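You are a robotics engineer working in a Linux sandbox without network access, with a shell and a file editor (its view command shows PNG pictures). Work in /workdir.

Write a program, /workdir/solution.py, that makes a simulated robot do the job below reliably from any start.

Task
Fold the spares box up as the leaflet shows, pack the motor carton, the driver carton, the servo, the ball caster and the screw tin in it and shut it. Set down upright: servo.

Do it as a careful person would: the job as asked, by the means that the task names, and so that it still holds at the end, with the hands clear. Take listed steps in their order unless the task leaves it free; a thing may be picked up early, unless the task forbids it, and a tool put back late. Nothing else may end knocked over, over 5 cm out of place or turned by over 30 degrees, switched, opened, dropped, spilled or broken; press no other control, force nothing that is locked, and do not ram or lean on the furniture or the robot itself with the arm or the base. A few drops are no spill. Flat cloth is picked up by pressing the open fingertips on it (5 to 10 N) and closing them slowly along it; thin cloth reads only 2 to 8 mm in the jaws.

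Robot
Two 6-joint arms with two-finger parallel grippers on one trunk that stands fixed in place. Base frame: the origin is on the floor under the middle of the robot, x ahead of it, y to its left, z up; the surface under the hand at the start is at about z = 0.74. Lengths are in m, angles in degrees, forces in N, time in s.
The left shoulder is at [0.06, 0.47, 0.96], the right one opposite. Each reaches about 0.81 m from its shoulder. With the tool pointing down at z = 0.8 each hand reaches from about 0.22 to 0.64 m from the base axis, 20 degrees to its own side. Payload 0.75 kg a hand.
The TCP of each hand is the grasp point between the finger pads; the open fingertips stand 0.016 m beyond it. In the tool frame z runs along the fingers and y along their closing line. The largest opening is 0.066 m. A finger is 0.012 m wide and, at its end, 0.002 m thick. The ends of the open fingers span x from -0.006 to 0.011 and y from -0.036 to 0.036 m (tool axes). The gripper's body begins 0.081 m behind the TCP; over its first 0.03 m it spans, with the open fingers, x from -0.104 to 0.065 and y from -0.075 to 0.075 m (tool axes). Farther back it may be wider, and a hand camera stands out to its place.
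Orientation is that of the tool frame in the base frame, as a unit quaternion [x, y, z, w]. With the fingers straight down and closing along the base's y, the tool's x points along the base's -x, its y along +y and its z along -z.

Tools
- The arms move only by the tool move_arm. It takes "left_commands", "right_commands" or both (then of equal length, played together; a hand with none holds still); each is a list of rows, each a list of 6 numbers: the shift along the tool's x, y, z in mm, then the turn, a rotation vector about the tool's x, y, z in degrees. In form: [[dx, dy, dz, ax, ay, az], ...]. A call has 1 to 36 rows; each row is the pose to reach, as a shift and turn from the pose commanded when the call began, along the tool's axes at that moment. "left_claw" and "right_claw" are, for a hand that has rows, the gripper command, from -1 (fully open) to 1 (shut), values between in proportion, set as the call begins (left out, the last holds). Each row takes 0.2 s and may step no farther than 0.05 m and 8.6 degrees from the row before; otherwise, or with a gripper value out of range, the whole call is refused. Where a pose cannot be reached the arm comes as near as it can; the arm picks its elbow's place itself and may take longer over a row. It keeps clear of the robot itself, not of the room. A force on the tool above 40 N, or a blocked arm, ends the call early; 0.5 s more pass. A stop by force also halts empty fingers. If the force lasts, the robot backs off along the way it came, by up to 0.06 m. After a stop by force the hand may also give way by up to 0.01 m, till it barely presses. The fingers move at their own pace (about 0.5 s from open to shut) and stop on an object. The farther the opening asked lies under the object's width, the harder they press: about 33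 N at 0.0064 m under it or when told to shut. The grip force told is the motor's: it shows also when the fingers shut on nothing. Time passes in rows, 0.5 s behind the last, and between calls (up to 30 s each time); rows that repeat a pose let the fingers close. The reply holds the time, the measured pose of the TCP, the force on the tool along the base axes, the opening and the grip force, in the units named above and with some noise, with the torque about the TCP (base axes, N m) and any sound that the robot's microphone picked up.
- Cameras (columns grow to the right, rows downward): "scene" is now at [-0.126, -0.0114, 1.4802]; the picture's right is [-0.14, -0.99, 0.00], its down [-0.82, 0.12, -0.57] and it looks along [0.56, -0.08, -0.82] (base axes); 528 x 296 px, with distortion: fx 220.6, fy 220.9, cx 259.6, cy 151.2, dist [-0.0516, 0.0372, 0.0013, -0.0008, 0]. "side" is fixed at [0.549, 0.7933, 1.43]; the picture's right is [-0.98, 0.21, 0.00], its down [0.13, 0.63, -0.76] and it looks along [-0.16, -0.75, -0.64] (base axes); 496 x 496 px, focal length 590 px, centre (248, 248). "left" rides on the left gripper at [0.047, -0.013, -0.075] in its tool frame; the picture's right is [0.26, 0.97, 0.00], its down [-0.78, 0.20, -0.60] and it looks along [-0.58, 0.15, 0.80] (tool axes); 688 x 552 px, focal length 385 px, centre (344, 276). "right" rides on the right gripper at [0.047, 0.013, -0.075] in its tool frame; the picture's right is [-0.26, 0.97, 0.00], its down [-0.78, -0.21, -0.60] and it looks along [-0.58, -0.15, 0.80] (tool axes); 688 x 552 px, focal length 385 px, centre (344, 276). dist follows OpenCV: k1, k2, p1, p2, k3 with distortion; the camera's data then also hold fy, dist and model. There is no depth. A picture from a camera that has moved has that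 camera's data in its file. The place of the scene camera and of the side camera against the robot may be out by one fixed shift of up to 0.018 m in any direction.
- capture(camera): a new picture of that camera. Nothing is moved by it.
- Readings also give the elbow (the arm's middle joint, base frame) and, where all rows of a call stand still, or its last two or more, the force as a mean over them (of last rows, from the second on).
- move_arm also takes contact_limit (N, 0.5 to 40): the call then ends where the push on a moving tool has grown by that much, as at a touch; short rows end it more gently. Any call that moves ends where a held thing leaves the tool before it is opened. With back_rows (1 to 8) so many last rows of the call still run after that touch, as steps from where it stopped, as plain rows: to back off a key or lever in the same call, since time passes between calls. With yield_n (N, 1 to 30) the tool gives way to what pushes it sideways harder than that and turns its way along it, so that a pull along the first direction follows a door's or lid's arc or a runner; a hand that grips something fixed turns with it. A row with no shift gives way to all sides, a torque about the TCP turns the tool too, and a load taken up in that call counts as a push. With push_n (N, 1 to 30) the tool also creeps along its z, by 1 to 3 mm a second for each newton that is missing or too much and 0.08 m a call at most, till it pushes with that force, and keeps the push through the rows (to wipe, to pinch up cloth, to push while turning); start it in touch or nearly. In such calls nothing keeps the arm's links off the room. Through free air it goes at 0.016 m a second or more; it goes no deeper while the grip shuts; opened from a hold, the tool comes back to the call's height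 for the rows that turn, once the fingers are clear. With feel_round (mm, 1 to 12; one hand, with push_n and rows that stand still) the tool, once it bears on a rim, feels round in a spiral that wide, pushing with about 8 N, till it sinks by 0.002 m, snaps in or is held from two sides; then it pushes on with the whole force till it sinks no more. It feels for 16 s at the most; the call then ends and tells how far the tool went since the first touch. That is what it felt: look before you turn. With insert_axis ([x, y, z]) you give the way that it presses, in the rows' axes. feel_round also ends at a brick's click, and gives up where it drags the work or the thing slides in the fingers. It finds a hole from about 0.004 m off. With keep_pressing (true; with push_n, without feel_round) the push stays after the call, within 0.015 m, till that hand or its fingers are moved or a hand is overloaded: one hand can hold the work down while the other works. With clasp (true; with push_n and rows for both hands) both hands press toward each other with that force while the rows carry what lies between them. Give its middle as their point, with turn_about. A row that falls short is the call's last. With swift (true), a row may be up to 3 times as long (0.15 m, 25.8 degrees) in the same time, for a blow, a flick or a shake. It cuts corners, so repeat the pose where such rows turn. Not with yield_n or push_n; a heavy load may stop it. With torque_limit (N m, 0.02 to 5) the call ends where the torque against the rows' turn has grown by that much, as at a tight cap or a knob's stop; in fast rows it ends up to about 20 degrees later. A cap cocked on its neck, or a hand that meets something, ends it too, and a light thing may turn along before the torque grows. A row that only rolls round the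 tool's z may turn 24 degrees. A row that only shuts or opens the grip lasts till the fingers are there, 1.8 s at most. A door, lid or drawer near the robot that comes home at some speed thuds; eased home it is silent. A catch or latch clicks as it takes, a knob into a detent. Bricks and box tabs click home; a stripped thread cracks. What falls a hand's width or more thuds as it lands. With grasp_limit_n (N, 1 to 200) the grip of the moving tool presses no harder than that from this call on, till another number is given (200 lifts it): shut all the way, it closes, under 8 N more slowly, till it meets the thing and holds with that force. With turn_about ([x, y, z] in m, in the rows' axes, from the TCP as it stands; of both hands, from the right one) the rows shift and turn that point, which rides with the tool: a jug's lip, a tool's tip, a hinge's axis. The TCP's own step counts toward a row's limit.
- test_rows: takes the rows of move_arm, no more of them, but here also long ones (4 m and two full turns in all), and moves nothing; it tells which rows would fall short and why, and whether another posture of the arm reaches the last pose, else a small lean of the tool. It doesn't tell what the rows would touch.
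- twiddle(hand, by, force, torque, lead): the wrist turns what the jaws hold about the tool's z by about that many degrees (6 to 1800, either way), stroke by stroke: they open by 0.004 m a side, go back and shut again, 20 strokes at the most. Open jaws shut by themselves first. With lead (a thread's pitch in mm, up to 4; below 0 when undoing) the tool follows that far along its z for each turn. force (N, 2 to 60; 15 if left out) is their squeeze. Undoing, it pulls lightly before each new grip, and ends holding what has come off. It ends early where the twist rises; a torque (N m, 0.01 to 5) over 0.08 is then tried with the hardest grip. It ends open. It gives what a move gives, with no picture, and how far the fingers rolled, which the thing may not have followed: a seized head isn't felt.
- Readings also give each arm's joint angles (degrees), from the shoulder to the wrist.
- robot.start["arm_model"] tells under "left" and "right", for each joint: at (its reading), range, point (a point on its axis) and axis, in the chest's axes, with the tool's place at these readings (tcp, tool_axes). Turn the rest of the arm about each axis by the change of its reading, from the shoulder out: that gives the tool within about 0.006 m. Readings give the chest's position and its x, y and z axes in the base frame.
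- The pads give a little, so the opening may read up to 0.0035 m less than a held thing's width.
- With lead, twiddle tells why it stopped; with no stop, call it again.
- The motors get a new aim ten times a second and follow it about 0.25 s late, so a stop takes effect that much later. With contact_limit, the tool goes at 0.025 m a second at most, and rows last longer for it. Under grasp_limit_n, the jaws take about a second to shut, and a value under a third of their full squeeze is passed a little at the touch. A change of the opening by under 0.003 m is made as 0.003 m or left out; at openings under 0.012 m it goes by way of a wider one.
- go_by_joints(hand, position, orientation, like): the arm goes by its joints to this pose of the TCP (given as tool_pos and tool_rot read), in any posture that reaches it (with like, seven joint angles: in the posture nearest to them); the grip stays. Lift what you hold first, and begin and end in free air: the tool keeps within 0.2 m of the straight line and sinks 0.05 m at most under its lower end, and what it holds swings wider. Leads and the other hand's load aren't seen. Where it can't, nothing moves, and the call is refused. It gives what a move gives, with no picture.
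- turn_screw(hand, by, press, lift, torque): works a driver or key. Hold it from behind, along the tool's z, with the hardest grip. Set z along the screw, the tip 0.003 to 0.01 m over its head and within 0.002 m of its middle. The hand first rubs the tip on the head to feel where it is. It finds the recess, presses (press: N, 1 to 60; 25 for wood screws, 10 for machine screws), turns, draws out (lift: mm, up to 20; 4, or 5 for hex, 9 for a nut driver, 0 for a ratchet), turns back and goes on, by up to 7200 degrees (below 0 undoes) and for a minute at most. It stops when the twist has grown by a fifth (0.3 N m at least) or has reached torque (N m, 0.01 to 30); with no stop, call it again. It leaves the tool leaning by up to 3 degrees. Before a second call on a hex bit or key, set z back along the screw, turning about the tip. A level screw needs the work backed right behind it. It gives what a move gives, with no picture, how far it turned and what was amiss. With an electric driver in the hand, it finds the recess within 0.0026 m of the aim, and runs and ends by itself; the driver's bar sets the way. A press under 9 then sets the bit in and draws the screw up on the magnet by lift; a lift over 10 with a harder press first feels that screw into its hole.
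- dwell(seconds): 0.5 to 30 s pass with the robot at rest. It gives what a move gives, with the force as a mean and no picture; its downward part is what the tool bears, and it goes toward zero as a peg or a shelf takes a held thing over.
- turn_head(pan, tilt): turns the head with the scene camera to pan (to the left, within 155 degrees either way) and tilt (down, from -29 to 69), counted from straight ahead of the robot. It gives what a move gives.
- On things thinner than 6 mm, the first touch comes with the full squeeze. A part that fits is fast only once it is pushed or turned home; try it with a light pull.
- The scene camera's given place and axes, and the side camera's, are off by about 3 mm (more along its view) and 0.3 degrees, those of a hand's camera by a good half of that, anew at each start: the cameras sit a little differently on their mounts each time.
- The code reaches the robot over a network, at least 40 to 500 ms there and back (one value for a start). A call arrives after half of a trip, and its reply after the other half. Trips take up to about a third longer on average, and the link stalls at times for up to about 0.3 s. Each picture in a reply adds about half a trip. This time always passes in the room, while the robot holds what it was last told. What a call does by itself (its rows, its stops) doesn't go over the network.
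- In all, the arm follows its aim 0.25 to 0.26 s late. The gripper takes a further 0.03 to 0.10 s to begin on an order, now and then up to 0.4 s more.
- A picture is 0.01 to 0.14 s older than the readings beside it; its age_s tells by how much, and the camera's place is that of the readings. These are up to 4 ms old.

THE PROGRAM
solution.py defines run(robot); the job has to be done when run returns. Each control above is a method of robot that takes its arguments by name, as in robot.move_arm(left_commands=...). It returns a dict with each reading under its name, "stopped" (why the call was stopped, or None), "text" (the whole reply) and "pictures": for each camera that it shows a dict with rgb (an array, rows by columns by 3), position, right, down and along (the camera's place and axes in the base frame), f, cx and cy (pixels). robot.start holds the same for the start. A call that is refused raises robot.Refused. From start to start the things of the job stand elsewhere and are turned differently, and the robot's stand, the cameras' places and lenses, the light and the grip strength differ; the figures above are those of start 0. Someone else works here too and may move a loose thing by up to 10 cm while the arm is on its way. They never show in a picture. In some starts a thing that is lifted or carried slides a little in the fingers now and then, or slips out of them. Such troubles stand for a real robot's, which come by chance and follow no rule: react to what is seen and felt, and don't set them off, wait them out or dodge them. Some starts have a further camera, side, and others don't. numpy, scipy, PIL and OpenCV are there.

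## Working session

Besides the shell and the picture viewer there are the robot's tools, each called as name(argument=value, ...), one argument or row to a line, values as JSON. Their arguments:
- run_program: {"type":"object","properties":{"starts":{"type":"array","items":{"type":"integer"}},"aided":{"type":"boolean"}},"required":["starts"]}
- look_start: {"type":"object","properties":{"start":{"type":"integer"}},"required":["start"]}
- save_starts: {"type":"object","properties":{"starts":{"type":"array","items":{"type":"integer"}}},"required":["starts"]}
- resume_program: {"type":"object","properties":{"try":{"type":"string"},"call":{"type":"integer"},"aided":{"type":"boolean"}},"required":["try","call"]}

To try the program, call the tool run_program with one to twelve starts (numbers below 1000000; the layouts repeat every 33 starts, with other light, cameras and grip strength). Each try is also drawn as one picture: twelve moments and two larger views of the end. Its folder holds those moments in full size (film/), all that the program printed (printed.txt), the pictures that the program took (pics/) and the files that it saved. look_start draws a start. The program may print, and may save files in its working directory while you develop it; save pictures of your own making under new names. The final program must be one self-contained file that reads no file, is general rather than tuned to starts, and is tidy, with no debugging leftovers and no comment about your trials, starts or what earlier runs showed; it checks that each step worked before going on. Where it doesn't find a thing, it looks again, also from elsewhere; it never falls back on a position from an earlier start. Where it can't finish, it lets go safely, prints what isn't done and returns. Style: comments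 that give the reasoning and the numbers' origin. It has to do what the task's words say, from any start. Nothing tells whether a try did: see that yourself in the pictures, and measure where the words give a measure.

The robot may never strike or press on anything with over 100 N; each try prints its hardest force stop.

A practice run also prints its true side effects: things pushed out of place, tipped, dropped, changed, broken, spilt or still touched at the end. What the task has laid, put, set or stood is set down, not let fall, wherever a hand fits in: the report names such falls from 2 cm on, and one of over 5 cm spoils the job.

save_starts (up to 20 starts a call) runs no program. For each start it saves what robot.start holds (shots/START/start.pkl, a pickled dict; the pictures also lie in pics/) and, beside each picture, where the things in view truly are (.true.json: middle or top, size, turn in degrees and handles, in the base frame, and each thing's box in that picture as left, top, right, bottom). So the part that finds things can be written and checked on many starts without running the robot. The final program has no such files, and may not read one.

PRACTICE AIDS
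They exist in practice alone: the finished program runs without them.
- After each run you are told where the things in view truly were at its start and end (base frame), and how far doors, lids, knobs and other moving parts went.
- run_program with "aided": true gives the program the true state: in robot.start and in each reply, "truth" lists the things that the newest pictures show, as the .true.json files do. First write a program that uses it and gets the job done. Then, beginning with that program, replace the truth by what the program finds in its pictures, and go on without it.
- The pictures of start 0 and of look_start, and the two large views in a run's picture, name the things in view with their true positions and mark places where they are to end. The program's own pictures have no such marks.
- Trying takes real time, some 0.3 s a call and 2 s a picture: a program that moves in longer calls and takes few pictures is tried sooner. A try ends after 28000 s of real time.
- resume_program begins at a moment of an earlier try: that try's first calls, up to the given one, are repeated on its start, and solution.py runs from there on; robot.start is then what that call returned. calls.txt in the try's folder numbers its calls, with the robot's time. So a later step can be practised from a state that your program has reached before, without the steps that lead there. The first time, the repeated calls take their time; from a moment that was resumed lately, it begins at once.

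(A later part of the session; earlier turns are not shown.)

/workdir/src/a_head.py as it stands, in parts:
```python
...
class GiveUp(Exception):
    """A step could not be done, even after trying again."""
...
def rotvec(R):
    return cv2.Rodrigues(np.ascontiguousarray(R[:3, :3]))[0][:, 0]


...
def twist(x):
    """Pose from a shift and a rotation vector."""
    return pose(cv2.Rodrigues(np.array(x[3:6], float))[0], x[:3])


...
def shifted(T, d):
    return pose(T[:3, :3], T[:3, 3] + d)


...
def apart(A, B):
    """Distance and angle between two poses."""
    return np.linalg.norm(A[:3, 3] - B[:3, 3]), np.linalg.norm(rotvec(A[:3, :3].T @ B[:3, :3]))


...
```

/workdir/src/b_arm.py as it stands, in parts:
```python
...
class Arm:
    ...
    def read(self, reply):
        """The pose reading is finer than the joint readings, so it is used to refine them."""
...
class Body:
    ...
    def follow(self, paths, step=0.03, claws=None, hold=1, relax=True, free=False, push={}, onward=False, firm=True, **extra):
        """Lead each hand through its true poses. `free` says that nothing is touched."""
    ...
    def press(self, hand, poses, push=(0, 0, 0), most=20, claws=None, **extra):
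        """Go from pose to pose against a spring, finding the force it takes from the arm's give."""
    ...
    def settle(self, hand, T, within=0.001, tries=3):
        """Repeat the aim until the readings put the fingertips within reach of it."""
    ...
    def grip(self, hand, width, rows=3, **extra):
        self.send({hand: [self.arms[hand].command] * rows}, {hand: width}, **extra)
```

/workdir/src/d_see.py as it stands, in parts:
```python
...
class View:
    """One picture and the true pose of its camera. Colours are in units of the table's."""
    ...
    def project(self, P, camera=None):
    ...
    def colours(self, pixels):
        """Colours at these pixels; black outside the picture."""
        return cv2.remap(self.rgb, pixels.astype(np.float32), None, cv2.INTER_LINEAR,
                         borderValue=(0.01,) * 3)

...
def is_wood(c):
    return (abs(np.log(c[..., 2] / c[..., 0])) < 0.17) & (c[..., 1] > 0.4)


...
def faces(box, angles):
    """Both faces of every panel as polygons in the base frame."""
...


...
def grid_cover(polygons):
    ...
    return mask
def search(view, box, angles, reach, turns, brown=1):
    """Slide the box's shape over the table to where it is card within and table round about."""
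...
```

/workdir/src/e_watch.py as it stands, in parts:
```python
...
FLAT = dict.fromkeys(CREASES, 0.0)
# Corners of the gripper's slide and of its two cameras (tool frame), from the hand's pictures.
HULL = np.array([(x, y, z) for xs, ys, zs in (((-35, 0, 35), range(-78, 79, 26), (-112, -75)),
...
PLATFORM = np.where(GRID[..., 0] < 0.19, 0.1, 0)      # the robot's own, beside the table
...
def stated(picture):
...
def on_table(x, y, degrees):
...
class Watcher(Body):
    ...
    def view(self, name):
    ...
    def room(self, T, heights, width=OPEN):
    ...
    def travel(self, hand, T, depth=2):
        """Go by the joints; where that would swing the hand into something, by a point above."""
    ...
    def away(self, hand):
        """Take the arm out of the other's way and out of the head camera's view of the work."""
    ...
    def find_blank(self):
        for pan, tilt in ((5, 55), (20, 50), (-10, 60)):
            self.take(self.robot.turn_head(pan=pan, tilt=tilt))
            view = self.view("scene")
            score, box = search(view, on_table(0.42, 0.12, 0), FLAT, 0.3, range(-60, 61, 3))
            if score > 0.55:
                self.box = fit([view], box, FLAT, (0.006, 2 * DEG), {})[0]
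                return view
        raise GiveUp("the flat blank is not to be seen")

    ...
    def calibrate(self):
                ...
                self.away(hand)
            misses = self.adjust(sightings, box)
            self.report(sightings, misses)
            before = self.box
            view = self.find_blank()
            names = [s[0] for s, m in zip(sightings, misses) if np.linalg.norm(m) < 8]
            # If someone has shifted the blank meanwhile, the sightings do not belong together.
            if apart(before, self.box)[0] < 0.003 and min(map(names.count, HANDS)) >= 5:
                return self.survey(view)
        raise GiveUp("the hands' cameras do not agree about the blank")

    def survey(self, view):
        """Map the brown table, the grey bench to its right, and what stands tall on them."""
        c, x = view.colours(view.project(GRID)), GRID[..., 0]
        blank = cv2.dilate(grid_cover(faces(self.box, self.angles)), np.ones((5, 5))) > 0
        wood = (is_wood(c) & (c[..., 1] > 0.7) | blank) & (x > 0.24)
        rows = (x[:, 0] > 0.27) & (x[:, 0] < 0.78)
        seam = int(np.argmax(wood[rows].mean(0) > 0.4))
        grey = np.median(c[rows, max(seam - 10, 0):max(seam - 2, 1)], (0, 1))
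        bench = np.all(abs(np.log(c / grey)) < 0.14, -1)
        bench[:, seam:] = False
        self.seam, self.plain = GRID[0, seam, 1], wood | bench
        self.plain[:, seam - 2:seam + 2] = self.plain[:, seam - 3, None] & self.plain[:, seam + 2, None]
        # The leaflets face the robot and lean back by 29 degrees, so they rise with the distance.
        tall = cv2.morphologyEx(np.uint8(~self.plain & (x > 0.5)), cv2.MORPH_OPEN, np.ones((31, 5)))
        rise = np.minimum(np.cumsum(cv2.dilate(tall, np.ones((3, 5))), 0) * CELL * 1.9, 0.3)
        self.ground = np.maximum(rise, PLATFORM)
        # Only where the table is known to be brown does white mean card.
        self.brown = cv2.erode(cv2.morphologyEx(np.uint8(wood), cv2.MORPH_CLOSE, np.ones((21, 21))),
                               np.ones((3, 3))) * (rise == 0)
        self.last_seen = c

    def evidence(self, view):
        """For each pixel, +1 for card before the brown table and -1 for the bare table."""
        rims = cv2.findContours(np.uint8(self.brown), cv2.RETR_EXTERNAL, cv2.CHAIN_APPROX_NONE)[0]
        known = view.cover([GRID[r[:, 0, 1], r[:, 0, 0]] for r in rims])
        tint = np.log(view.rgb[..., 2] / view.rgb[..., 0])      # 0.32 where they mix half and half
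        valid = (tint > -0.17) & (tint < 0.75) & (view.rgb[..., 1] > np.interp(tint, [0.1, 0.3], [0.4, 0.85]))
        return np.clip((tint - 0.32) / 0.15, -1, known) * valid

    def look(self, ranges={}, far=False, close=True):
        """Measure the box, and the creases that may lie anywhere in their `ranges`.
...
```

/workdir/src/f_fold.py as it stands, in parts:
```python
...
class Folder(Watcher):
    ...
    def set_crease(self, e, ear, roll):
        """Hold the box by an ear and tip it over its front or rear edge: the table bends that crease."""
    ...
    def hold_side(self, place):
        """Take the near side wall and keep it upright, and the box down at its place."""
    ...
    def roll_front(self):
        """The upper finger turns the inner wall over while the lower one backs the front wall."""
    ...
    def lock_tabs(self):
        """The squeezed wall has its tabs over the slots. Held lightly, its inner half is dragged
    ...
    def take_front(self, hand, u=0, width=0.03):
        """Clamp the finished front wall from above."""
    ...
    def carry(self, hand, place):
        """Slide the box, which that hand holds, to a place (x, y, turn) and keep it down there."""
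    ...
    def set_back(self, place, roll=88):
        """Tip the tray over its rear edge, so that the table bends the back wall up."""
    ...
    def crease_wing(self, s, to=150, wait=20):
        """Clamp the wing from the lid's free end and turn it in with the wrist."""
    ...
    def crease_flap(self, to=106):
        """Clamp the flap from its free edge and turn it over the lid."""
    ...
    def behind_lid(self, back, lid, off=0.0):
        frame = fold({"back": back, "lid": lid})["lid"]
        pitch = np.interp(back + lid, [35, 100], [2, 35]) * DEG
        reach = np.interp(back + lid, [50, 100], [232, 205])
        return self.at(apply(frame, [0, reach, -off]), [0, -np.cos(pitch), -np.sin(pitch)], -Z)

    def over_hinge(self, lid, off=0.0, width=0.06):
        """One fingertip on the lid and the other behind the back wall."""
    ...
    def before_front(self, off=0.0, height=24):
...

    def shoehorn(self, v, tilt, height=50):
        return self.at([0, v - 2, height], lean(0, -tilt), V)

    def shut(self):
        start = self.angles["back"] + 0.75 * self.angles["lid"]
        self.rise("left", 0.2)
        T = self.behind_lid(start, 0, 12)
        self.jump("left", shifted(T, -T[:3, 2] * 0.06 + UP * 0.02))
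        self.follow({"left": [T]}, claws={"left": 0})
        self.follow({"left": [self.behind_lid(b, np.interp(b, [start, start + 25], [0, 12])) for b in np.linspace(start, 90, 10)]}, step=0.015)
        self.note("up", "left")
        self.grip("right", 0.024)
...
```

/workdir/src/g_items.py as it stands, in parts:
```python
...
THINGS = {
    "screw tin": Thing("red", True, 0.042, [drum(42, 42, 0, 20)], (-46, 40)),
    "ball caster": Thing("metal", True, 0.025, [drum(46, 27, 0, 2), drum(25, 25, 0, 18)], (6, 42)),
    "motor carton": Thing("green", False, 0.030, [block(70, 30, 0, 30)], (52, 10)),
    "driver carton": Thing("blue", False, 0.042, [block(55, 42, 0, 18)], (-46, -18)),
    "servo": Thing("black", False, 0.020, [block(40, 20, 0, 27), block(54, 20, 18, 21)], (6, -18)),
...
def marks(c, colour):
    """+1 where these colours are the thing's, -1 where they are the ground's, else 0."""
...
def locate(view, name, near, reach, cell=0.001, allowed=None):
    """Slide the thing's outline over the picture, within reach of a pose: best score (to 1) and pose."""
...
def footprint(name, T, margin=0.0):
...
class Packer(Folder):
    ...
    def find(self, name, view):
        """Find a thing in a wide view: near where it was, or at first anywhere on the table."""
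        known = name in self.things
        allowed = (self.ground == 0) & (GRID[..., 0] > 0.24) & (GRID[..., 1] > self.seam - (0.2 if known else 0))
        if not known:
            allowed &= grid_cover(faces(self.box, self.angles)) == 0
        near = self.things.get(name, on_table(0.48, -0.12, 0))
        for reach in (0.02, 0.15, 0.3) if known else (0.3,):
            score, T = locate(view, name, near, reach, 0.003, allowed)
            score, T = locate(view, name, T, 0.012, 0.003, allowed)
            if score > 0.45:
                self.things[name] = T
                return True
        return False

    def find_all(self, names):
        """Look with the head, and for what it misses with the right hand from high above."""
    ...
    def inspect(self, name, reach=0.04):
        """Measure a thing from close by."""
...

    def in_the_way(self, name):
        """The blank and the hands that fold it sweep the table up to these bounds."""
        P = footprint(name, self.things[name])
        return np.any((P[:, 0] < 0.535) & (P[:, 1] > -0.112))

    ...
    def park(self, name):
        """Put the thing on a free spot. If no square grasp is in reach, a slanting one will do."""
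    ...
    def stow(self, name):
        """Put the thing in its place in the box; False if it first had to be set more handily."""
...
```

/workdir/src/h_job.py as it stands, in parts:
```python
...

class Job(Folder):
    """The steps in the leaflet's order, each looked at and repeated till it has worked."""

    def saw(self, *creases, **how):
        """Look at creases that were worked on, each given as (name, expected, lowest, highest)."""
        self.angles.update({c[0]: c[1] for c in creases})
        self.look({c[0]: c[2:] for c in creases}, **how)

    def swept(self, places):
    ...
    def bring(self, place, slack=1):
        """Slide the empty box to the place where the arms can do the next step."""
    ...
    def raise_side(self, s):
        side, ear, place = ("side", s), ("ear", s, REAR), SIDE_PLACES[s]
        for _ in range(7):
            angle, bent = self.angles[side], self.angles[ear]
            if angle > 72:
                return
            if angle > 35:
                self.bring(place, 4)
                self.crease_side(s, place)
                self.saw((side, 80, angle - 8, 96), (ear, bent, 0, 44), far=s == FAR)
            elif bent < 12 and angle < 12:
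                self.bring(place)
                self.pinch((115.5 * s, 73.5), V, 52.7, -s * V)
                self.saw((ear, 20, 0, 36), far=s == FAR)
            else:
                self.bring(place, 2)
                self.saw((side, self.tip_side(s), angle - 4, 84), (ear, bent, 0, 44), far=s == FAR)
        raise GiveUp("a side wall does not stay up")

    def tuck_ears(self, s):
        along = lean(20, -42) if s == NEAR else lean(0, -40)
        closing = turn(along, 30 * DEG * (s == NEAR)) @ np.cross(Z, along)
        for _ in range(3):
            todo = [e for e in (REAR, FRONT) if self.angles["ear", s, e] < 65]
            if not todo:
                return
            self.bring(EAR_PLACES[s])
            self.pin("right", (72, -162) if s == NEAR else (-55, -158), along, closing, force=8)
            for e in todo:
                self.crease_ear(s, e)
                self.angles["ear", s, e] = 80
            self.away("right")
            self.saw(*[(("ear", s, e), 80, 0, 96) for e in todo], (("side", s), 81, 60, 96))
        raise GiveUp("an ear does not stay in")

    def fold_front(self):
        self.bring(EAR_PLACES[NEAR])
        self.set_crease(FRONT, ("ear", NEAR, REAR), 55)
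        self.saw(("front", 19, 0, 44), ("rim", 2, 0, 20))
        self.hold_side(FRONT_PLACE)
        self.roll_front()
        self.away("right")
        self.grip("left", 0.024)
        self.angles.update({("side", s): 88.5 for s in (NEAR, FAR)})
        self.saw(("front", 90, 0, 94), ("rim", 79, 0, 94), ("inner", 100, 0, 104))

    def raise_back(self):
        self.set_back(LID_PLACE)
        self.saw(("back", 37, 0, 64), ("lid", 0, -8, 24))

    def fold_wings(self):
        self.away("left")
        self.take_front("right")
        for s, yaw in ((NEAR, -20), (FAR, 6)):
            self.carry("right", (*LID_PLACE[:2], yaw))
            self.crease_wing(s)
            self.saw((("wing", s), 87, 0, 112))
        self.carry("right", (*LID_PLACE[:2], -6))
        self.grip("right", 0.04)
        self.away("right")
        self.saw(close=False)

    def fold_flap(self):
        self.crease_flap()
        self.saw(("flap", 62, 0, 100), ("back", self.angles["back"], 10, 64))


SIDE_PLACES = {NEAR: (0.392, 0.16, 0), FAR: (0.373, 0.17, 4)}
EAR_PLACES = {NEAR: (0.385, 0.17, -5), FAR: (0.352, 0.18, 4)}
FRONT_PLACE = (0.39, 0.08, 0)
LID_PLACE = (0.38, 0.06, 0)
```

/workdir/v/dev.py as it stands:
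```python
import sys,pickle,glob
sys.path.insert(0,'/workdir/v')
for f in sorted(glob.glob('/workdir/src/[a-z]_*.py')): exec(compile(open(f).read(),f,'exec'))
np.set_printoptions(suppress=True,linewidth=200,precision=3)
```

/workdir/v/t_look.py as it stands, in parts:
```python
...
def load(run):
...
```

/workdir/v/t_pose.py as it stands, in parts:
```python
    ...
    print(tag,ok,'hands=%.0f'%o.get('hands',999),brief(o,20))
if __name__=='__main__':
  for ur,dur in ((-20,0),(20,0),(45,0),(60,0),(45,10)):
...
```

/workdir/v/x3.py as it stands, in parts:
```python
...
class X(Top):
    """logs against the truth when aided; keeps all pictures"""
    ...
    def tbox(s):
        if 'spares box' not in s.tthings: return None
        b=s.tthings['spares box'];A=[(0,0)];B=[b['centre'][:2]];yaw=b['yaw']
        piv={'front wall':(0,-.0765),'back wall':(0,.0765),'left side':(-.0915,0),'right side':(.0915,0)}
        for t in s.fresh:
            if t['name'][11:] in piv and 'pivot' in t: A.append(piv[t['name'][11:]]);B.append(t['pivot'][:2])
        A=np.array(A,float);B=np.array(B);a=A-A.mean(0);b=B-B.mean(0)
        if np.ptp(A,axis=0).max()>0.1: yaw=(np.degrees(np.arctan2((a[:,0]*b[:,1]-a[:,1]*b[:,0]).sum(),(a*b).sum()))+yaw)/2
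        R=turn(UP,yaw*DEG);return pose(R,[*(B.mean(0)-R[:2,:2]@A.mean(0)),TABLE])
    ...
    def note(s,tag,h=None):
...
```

```bash
cd /workdir && cut -c1-150 runs/046_start15/log.txt | sed 's/press \[[^]]*\] \[[^]]*\]//' | grep -v near: | tail -32; python3 - <<'EOF'
s=open('src/e_watch.py').read()
a=s.index("    def survey(self");b=s.index("    def evidence(self")
s=s[:a]+'''    def survey(self, view, first=False):
        """Map what is bare of the brown table and of the grey bench to its right."""
        c, x = view.colours(view.project(GRID)), GRID[..., 0]
        blank = cv2.dilate(grid_cover(faces(self.box, self.angles)), np.ones((5, 5))) > 0
        wood = (is_wood(c) & (c[..., 1] > 0.7) | blank) & (x > 0.24)
        seam = int(np.argmax(wood[(x[:, 0] > 0.27) & (x[:, 0] < 0.78)].mean(0) > 0.4))
        grey = np.median(c[(x[:, 0] > 0.27) & (x[:, 0] < 0.78), max(seam - 10, 0):max(seam - 2, 1)], (0, 1))
        bench = np.all(abs(np.log(c / grey)) < 0.14, -1)
        bench[:, seam:] = False
        self.seam, self.plain = GRID[0, seam, 1], wood | bench
        self.plain[:, seam - 2:seam + 2] = self.plain[:, seam - 3, None] & self.plain[:, seam + 2, None]
        if first:
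            # The leaflets face the robot and lean back by 29 degrees, so they rise with the distance.
            tall = cv2.morphologyEx(np.uint8(~self.plain & (x > 0.5)), cv2.MORPH_OPEN, np.ones((31, 5)))
            rise = np.minimum(np.cumsum(cv2.dilate(tall, np.ones((3, 5))), 0) * CELL * 1.9, 0.3)
            self.ground = np.maximum(rise, PLATFORM)
            # Only where the table is known to be brown does white mean card.
            self.brown = cv2.erode(cv2.morphologyEx(np.uint8(wood), cv2.MORPH_CLOSE, np.ones((21, 21))),
                                   np.ones((3, 3))) * (rise == 0)
            self.last_seen = c

'''+s[b:]
s=s.replace("return self.survey(view)","return self.survey(view, first=True)")
open('src/e_watch.py','w').write(s)
s=open('src/g_items.py').read()
s=s.replace('''        view = self.view("scene")
        missing =''','''        view = self.view("scene")
        self.survey(view)
        missing =''')
s=s.replace('''                self.things[name] = T
                return True''','''                if not known or apart(T, near)[0] > 0.008:      # a close look is more exact
                    self.things[name] = T
                return True''')
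s=s.replace("def in_the_way(self, name):","def in_the_way(self, name, margin=0.0):").replace("P = footprint(name, self.things[name])\n        return np.any","P = footprint(name, self.things[name], margin)\n        return np.any")
open('src/g_items.py','w').write(s)

s=open('src/f_fold.py').read()
a=s.index("    def shut(self)")
s=s[:a]+'''    def lift_lid(self):
        """With the right hand holding the front wall, the left one pushes the back wall upright."""
        back, lid = self.angles["back"], self.angles["lid"]
        T = self.behind_lid(back, lid, 12)
        self.rise("left")
        self.travel("left", shifted(T, UP * 0.05 - T[:3, 2] * 0.1))
        self.follow({"left": [shifted(T, -T[:3, 2] * 0.07), T]}, claws={"left": 0}, free=True)
        self.follow({"left": [self.behind_lid(b, np.interp(b, [back, back + 25], [lid, max(lid, 12)]))
                              for b in np.linspace(back, 90, 10)]}, step=0.015)
        self.note("up", "left")

    def shut(self):
        """Lower the lid while the right hand guides the flap in behind the front wall."""
        self.grip("right", 0.024)
        self.follow({"right": [shifted(self.arms["right"].now, UP * 0.05)]}, hold=0)
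        self.follow({"right": [self.before_front(45, 75), self.before_front(25)]}, claws={"right": 0.06})
        self.follow({"right": [self.before_front(4)]}, step=0.006)
        self.settle("right", self.before_front(3))
        self.note("stop", "right")
        T, start = self.arms["left"].goal, max(20, self.angles["lid"])
        self.follow({"left": [shifted(T, T[:3, 1] * 0.03)]}, claws={"left": 0.06}, step=0.01)
        self.follow({"left": [self.over_hinge(a, np.interp(a, [15, 50], [12, 0])) for a in np.linspace(start, 56, 8)]}, step=0.006, onward=True)
        self.note("lid 56", "left")
        push = self.press("left", [self.over_hinge(a) for a in (62, 67, 70, 70)], self.box[:3, :3] @ (0, -1, -3), most=10)
        self.follow({"right": [self.before_front(40), self.shoehorn(-115, 10)]}, claws={"right": 0})
        self.follow({"right": [self.shoehorn(-97, 8)]}, step=0.01)
        self.note("ready", "right")
        self.cap("side")
        self.press("right", [self.shoehorn(v, t) for v, t in ((-90, 8), (-84, 10), (-78, 13), (-72, 16), (-66, 20), (-64, 20), (-64, 20))], self.box[:3, :3] @ (0, 2, 0), most=8)
        self.note("pushed", "left")
        self.cap("side")
        push = self.press("left", [self.over_hinge(a) for a in (74, 78, 81, 83, 83)], push, most=14)
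        self.follow({"right": [self.shoehorn(-72, 28, 75), self.shoehorn(-45, 28, 75)]}, step=0.015)
        self.note("out", "right")
        self.press("right", [self.shoehorn(-45, 28, z) for z in (62, 54, 48, 46, 46)], (0, 0, -4), most=14)
        self.follow({"left": [shifted(self.arms["left"].now, self.box[:3, :3] @ (0, 0.02, 0.05))]})
        self.note("left off", "right")
        self.cap("side")
        self.rise("right")
'''
s=s.replace("def shoehorn(self, v, tilt, height=50)","def shoehorn(self, v, tilt, height=52)").replace("pitch = np.interp(back + lid, [35, 100], [2, 35])","pitch = np.interp(back + lid, [35, 100], [5, 35])")
open('src/f_fold.py','w').write(s)

s=open('src/h_job.py').read()
s=s.replace("class Job(Folder)","class Job(Packer)")
a=s.index("    def fold_front(self)")
s=s[:a]+'''    def fold_front(self):
        for _ in range(4):
            if self.angles["front"] < 9:
                self.bring(EAR_PLACES[NEAR])
                self.set_crease(FRONT, ("ear", NEAR, REAR), 55)
                self.saw(("front", 19, 0, 44))
                continue
            if self.angles["front"] < 80:
                self.bring(FRONT_PLACE)
                self.hold_side(FRONT_PLACE)
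                self.roll_front()
            else:
                self.bring(FRONT_PLACE)
                self.take_front("right", -20)
            locked = self.lock_tabs()
            self.away("right")
            self.grip("left", 0.024)
            self.angles.update({n: 89 for s in (NEAR, FAR) for n in (("side", s), ("ear", s, FRONT))})
            self.saw(("front", 90, 12, 94), ("rim", 90, 0, 98), ("inner", 90, 0, 110))
            if locked:
                self.angles.update(front=90, rim=90, inner=90)
                return
        raise GiveUp("the front wall's tabs do not click in")

    def raise_back(self):
        for _ in range(3):
            if self.angles["back"] + 0.75 * self.angles["lid"] > 29:
                return
            self.bring(LID_PLACE, 3)
            self.set_back(LID_PLACE)
            self.angles.update({("ear", s, REAR): 84 for s in (NEAR, FAR)})
            self.saw(("back", 37, 0, 64), ("lid", 0, -8, 24))
        raise GiveUp("the back wall does not stay up")

    def slide(self, place):
        """Slide the tray by its front wall; the right hand keeps hold of it."""
        self.take_front("right")
        self.carry("right", place)

    def let_go(self):
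        self.grip("right", 0.03)
        self.away("right")

    def fold_wing(self, s):
        for _ in range(3):
            if self.angles["wing", s] > 76:
                return
            self.away("left")
            self.slide((*LID_PLACE[:2], -20 if s == NEAR else 6))
            self.crease_wing(s)
            self.let_go()
            self.saw((("wing", s), 87, 0, 112))
        raise GiveUp("a wing of the lid does not stay up")

    def fold_flap(self):
        for _ in range(3):
            if self.angles["flap"] > 40:
                return
            self.away("left")
            self.slide((*LID_PLACE[:2], -6))
            self.crease_flap()
            self.let_go()
            self.saw(("flap", 62, 0, 72), ("back", self.angles["back"], 10, 64))
        raise GiveUp("the lid's flap does not stay up")

    def set_aside(self, name):
        """Move a thing that lies where the folding needs room."""
        for _ in range(4):
            if name in self.find_all(THINGS) or not self.in_the_way(name, 0.012):
                return
            self.inspect(name)
            if not self.in_the_way(name):
                return
            self.park(name)
        raise GiveUp(f"the {name} stays in the way")

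    def inside(self, name):
        return name in self.things and np.all(abs((inv(self.box) @ self.things[name])[:2, 3]) < (0.085, 0.07))

    def pack(self, name):
        for _ in range(4):
            self.away("left")
            if apart(self.box, on_table(*PACK_PLACE))[0] > 0.015 or abs(rotvec(self.box)[2]) > 6 * DEG:
                self.slide(PACK_PLACE)
                self.let_go()
                self.saw()
                self.away("left")
            if name in self.find_all([n for n in THINGS if n == name or not self.inside(n)]):
                raise GiveUp(f"the {name} is not to be seen")
            if self.inside(name) or self.stow(name):
                self.inspect(name)
                if self.inside(name):
                    return
        raise GiveUp(f"the {name} does not get into the box")

    def close(self):
        for _ in range(3):
            if self.angles["back"] + self.angles["lid"] > 170:
                return
            self.slide(SHUT_PLACE)
            self.lift_lid()
            self.shut()
            self.angles.update(back=90, lid=90)
            self.away("right")
            self.saw(("back", 90, 30, 94), ("lid", 90, 0, 94))
        raise GiveUp("the lid does not stay shut")

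    def recover(self, doubts):
        """Let go, draw back and look again, also at the creases that were being worked on."""
        self.load = None
        for hand in HANDS:
            arm = self.arms[hand]
            self.grip(hand, min(arm.width + 0.02, OPEN), grasp_limit_n=200)
        for hand in HANDS:
            self.away(hand)
        self.look(doubts, close=False)
        self.look(doubts)

    def attempt(self, step, *args, doubts={}):
        for tries in range(5):
            try:
                if tries:
                    self.recover(doubts)
                return step(*args)
            except Upset as upset:
                print("starting the step anew:", upset)
                self.note("UPSET %s" % upset)
        raise GiveUp("one mishap after another")

    def steps(self):
        """Each step with its arguments, the creases that it changes, and what it achieves."""
        for name in sorted(THINGS, key=lambda n: n != "ball caster"):      # it shows best on the brown table
            yield self.set_aside, name, {}
        for s in (NEAR, FAR):
            yield self.raise_side, s, {("side", s): (0, 96), ("ear", s, REAR): (0, 44)}
        for s in (FAR, NEAR):
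            yield self.tuck_ears, s, {("ear", s, e): (0, 96) for e in (FRONT, REAR)}
        yield self.fold_front, {"front": (0, 94), "rim": (0, 98), "inner": (0, 110)}
        yield self.raise_back, {"back": (0, 64), "lid": (-8, 24)}
        for s in (NEAR, FAR):
            yield self.fold_wing, s, {("wing", s): (0, 112)}
        yield self.fold_flap, {"flap": (0, 72)}
        for name in THINGS:
            yield self.pack, name, {}
        yield self.close, {"back": (30, 94), "lid": (0, 94)}


SIDE_PLACES = {NEAR: (0.392, 0.16, 0), FAR: (0.373, 0.17, 4)}
EAR_PLACES = {NEAR: (0.385, 0.17, -5), FAR: (0.352, 0.18, 4)}
FRONT_PLACE = (0.39, 0.08, 0)
LID_PLACE = (0.38, 0.06, 0)
PACK_PLACE = (0.36, 0.0, 0)
SHUT_PLACE = (0.38, 0.05, -6)
'''
s=s.replace("self.saw((side, 80, angle - 8, 96)","self.saw((side, 78, angle - 8, 96)").replace('(("side", s), 81, 60, 96)','(("side", s), 78, 60, 96)')
open('src/h_job.py','w').write(s)
EOF
cat > v/t_plan.py <<'EOF'
"""finding + planning of the things on saved starts, no robot"""
from chk import *
import json,time
def truth(n):
    T={}
    for f in glob.glob('/workdir/shots/%d/pics/*true.json'%n):
        for t in json.load(open(f))['things']: T[t['name']]=t
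    return T
TRAY={**FLAT,'front':90,'rim':90,'inner':90,'back':35,'flap':62,**{(k,s):88 for s in (-1,1) for k in ('side','wing')},**{('ear',s,k):88 for s in (-1,1) for k in (-1,1)}}
def one(n):
    st=pickle.load(open('/workdir/shots/%d/start.pkl'%n,'rb'));tr=truth(n);t0=time.time()
    class R: start=st
    e=Job(R);pic=st['pictures']['scene'];v=View(pic,stated(pic));b=tr['spares box']
    B=on_table(*b['centre'][:2],b['yaw']);e.box=B
    F=fit([v],search(v,B,FLAT,0.03,range(-3,4,1))[1],FLAT,(0.006,2*DEG),{})[0];v.camera=B@inv(F)@v.camera
    e.survey(v,True);o='%d seam%.2f'%(n,e.seam)
    for k in THINGS:
        t=tr[k];T=on_table(*t['centre'][:2],t['yaw'])
        if not e.find(k,v): o+=' MISS-'+k[:5]
        elif apart(T,e.things[k])[0]>0.012: o+=' OFF-%s%.0f'%(k[:5],1000*apart(T,e.things[k])[0])
        e.things[k]=T
    def shift(name,G,way):
        nonlocal o
        how=np.degrees(np.arccos(-G[2,2]));e.things[name]=way[-1]
        e.plain[grid_cover([footprint(name,way[0],0.02)])>0]=True
        o+=' %s%s%.0f'%(name[:3],'>' if e.inside(name) and e.angles['front'] else '(%.0f,%.0f)'%tuple(way[-1][:2,3]*100),how)
    e.shift=shift;e.inspect=lambda *a:None
    try:
        for k in sorted(THINGS,key=lambda n:n!='ball caster'):
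            if e.in_the_way(k): e.park(k)
        e.box=on_table(*PACK_PLACE);e.angles=dict(TRAY);o+=' |'
        for k in THINGS:
            for i in range(3):
                if e.stow(k): break
            else: o+=' STUCK'
    except Upset as u: o+=' !!'+str(u)
    return o+' t%.0f'%(time.time()-t0)
if __name__=='__main__':
    from multiprocessing import Pool
    for r in Pool(2).imap(one,list(map(int,sys.argv[1:])) or range(33)): print(r,flush=True)
EOF
cd v; OMP_NUM_THREADS=1 timeout 550 python3 t_plan.py
```

```text
1 start (0.358 0.000 0) flap=62 nW=87 fW=85 back=36
12 up (0.381 0.050 -6) tip[1, 63, 126] F[-3, 3, -2] w0 lid=10 back=90 rim=80 inner=101 front=90 fS=89 nS=89 fBE=84 nBE=84
19 stop (0.382 0.053 -6) tip[2, -81, 25] F[2, 0, -1] w60 lid=13 inner=100 fBE=90
20 open (0.382 0.052 -6) tip[1, 79, 105] F[1, 1, 0] w60 
21 lid 56 (0.382 0.052 -6) tip[4, 59, 55] F[1, 2, -1] w60 lid=57 nBE=90
22    (0.382 0.052 -6) tip[2, 58, 51] F[2, 3, -6] w60 lid=65 fW=86
23    (0.382 0.052 -6) tip[1, 56, 51] F[2, 4, -6] w60 lid=69
24    (0.382 0.052 -6) tip[0, 55, 51] F[-1, 6, -6] w60 lid=70
25    (0.382 0.052 -6) tip[1, 54, 51] F[1, 7, 1] w60 
27 ready (0.379 0.046 -7) tip[0, -99, 51] F[1, 0, 0] w0 lid=69
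29    (0.379 0.046 -7) tip[1, -92, 49] F[-11, -16, 1] w0 flap=73
30    (0.379 0.046 -7) tip[-1, -86, 48] F[11, 14, -5] w0 flap=82
31    (0.379 0.046 -7) tip[-1, -82, 47] F[11, 12, 0] w0 flap=87
32    (0.381 0.048 -6) tip[2, -79, 47] F[12, 8, 0] w0 
33    (0.383 0.052 -6) tip[5, -75, 47] F[12, 3, 0] w0 flap=85
34    (0.381 0.049 -8) tip[-1, -62, 52] F[-4, -10, -3] w0 flap=108 lid=67
35    (0.381 0.049 -8) tip[-1, -62, 53] F[4, 2, -3] w0 
35 pushed (0.381 0.049 -8) tip[2, 52, 54] F[-2, 7, 1] w60 
37    (0.381 0.049 -8) tip[2, 51, 54] F[-8, 15, 11] w59 flap=107 lid=68
38    (0.382 0.048 -8) tip[2, 51, 55] F[-8, 18, 15] w59 
39    (0.383 0.046 -7) tip[3, 49, 55] F[-11, 21, 20] w59 flap=105 lid=71
40    (0.383 0.046 -7) tip[4, 49, 54] F[-12, 22, 24] w59 flap=103 lid=72
41    (0.383 0.046 -7) tip[4, 49, 54] F[-8, 19, 24] w59 
42 out (0.380 0.045 -7) tip[-1, -48, 75] F[-7, -9, -2] w0 flap=88 lid=92 back=89
43    (0.379 0.045 -7) tip[-1, -52, 54] F[2, 3, 5] w0 
44    (0.379 0.045 -7) tip[-1, -48, 51] F[-10, -12, 3] w0 fW=88
45    (0.379 0.045 -7) tip[0, -47, 47] F[1, 1, 4] w0 
46    (0.379 0.045 -7) tip[0, -48, 45] F[2, 3, 6] w0 
47    (0.379 0.045 -7) tip[0, -47, 45] F[1, 3, -6] w0 
48 left off (0.379 0.045 -7) tip[0, -47, 46] F[5, 5, -6] w0 
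51 shut (0.379 0.045 -7) 
57 end (0.379 0.045 -7) 
0 seam-0.23 MISS-screw MISS-servo bal(48,-16)0 ser(40,-17)0 | scr>0 bal>8 mot(61,-9)40 mot>24 dri(56,-18)32 dri>0 ser>0 t4
1 seam-0.33 MISS-screw OFF-servo408 | scr>0 bal>8 mot(55,-17)28 mot>8 dri>0 ser>0 t6
2 seam-0.23 MISS-screw MISS-servo scr(30,-15)0 | scr>0 bal>8 mot>8 dri(44,-20)42 dri>0 ser>0 t5
3 seam-0.23 MISS-servo ser(39,-23)0 | scr>0 bal>8 mot>32 dri>0 ser>0 t3
4 seam-0.23 MISS-screw OFF-servo142 bal(37,-15)0 dri(46,-15)0 | scr>0 bal>8 mot(67,-19)40 mot>32 dri>0 ser>0 t4
5 seam-0.18 MISS-screw MISS-servo bal(40,-15)0 scr(47,-15)0 mot(58,-4)32 dri(54,-15)0 ser(30,-15)0 | scr>0 bal>8 mot>32 dri>0 ser>0 t6
6 seam-0.23 MISS-screw MISS-servo mot(44,-15)0 ser(49,-21)0 | scr>0 bal>40 mot>8 dri>16 ser>0 t3
7 seam-0.18 MISS-motor OFF-drive15 MISS-servo bal(38,-16)0 scr(44,-18)0 !!there is no way to move the servo t16
8 seam-0.17 MISS-screw MISS-motor OFF-servo210 scr(39,-19)0 dri(47,-32)0 ser(45,-20)0 | scr>0 bal>8 !!there is no way to move the motor carton t3
9 seam-0.13 MISS-servo !!there is no way to move the ball caster t53
10 seam-0.23 MISS-servo bal(29,-15)0 | scr>0 bal>8 mot(45,-19)28 mot>8 dri>0 ser>0 t12
11 seam-0.12 MISS-screw MISS-servo bal(47,-27)0 scr(29,-17)0 !!there is no way to move the motor carton t7
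12 seam-0.23 MISS-screw MISS-motor OFF-servo193 scr(45,-18)0 dri(52,-17)0 | scr>0 bal>8 mot>0 dri>0 ser>16 t4
13 seam-0.23 MISS-screw MISS-servo scr(29,-15)0 ser(46,-15)0 | scr>0 bal>8 mot>32 dri>16 ser>0 t4
14 seam-0.23 MISS-motor MISS-servo | scr>0 bal>8 mot(62,-14)40 mot>24 dri>0 ser>0 t3
15 seam-0.28 MISS-screw MISS-servo | scr>0 bal>8 mot>0 dri>0 ser>0 t3
16 seam-0.27 MISS-screw MISS-servo | scr>0 bal>8 mot>0 dri>0 ser>8 t3
17 seam-0.28 MISS-screw MISS-servo | scr>0 bal>8 mot>8 dri>0 ser>0 t3
18 seam-0.17 MISS-screw MISS-servo bal(35,-15)0 scr(28,-15)0 ser(58,-11)16 | scr>0 bal>8 !!there is no way to move the motor carton t5
19 seam-0.17 MISS-screw MISS-servo bal(35,-15)0 scr(28,-15)0 ser(59,-19)16 | scr>0 bal>8 mot(36,-15)17 mot>8 dri>0 ser>24 t9
20 seam-0.23 MISS-screw MISS-servo | scr>0 bal>8 mot>0 !!there is no way to move the driver carton t2
21 seam-0.17 MISS-screw MISS-drive MISS-servo bal(35,-15)0 scr(28,-15)0 !!there is no way to move the driver carton t2
22 seam-0.23 MISS-screw MISS-servo mot(47,-16)0 | scr>0 bal>8 mot>8 dri(57,-21)28 dri>0 ser>8 t6
23 seam-0.18 MISS-screw MISS-motor MISS-servo scr(35,-15)0 mot(42,-18)25 dri(51,-15)0 | scr>0 bal>8 mot>8 dri>0 ser>24 t5
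24 seam-0.23 MISS-screw MISS-servo | scr>0 bal>8 mot>0 dri>0 ser>8 t3
25 seam-0.27 MISS-screw MISS-motor MISS-servo | scr>0 bal>8 !!there is no way to move the motor carton t2
26 seam-0.23 MISS-screw OFF-motor13 MISS-servo scr(45,-21)0 dri(50,-15)0 | scr>0 bal>8 mot(59,-13)28 mot>16 dri>0 ser>0 t14
27 seam-0.23 MISS-screw MISS-servo dri(55,-16)0 | scr>0 bal>8 mot(62,-21)28 mot>16 dri>0 ser>0 t8
28 seam-0.27 MISS-screw MISS-servo | scr>0 bal>8 mot>0 dri(53,-15)17 dri>0 ser>0 t12
29 seam-0.13 MISS-servo bal(58,-11)32 scr(45,-15)0 !!there is no way to move the motor carton t7
30 seam-0.33 MISS-servo | scr>0 bal>16 mot>0 dri>0 !!there is no way to move the servo t10
31 seam-0.13 MISS-motor MISS-servo bal(60,-16)16 scr(43,-15)0 !!there is no way to move the motor carton t10
32 seam-0.23 MISS-screw MISS-servo ser(53,-15)0 | scr>0 bal>8 !!there is no way to move the motor carton t3
```

```bash
cd /workdir
cat > v/t_find2.py <<'EOF'
from x3 import *
for d in sys.argv[1:]:
    M=pickle.load(open('runs/%s/marks.pkl'%d,'rb'));S=pickle.load(open('runs/%s/shots.pkl'%d,'rb'));n0=min(M)
    e=X.__new__(X);e.__dict__.update(M[n0]);e.things={}
    s=[s for s in S if s['cam']=='scene' and s['n']<=n0][-1];v=View(s['pic'],stated(s['pic'])@twist(e.head_error));e.survey(v,True)
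    allowed=(e.ground==0)&(GRID[...,0]>0.24)&(GRID[...,1]>e.seam)&(grid_cover(faces(e.box,e.angles))==0)
    o=d
    for k in THINGS:
        t=e.tthings[k];T=e.gauge@on_table(*t['centre'][:2],t['yaw'])
        sc,F=locate(v,k,on_table(.48,-.12,0),0.3,0.003,allowed);sc2,F=locate(v,k,F,0.012,0.003,allowed)
        c=v.colours(v.project(T[:3,3]+np.array([[[0,0,.012]]])))[0,0]
        o+=' | %s %.2f %.2f d%.0f %s'%(k[:5],sc,sc2,apart(F,T)[0]*1000,c.round(2))
    print(o)
    o=''
    for s,k in zip([s for s in S if s['n']>n0 and s['cam']=='right'],('motor carton','driver carton','servo','ball caster','screw tin')):
        t=e.tthings[k];T=e.gauge@on_table(*t['centre'][:2],t['yaw']);sc,F=locate(View(s['pic'],s['camera']),k,shifted(T,[.01,-.01,0]),0.04)
        o+=' | %s %.2f d%.1f a%.0f'%(k[:5],sc,apart(F,T)[0]*1000,(rotvec(inv(T)@F)[2]/DEG+90)%180-90)
    if o: print('   close',o)
EOF
python3 v/t_find2.py 047_start11 047_start20 047_start29 051_start25 051_start30
```

```text
047_start11 | screw 0.33 0.36 d332 [1.59 1.81 2.31] | ball  0.81 0.84 d1 [0.92 1.13 1.44] | motor 0.67 0.66 d5 [0.6  1.14 1.19] | drive 0.75 0.73 d2 [0.61 1.1  2.14] | servo 0.39 0.39 d109 [1.2  1.48 1.85]
   close  | motor 0.77 d3.6 a0 | drive 0.82 d3.2 a2 | servo 0.54 d3.6 a2 | ball  0.87 d2.0 a6 | screw 0.64 d1.4 a33
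047_start20 | screw 0.39 0.42 d1 [1.45 1.7  2.23] | ball  0.85 0.85 d5 [1.02 1.25 1.62] | motor 0.64 0.61 d2 [0.44 0.92 0.88] | drive 0.81 0.76 d2 [0.73 1.2  2.18] | servo 0.43 0.42 d216 [0.38 0.43 0.54]
   close  | motor 0.73 d2.2 a-2 | drive 0.83 d5.4 a-0 | servo 0.40 d5.0 a9 | ball  0.84 d0.0 a-10
047_start29 | screw 0.38 0.39 d3 [1.52 1.89 2.49] | ball  0.83 0.89 d3 [1.1  1.34 1.72] | motor 0.54 0.55 d12 [0.73 1.37 1.4 ] | drive 0.69 0.70 d5 [0.8  1.34 2.34] | servo 0.37 0.34 d254 [1.22 1.52 2.01]
   close  | motor 0.68 d5.0 a2 | drive 0.80 d4.5 a-1 | servo 0.43 d5.4 a7 | ball  0.91 d3.6 a2 | screw 0.61 d5.4 a17
051_start25 | screw 0.43 0.40 d84 [1.92 2.04 2.59] | ball  0.79 0.75 d4 [1.32 1.57 1.94] | motor 0.61 0.56 d5 [0.6  1.17 1.18] | drive 0.72 0.72 d3 [0.7  1.27 2.5 ] | servo 0.41 0.41 d93 [0.42 0.46 0.51]
051_start30 | screw 0.42 0.44 d1 [1.65 1.78 2.27] | ball  0.69 0.61 d6 [1.3  1.62 2.09] | motor 0.74 0.70 d1 [0.47 0.97 0.95] | drive 0.82 0.79 d3 [0.77 1.32 2.41] | servo 0.35 0.34 d231 [0.27 0.28 0.31]
```

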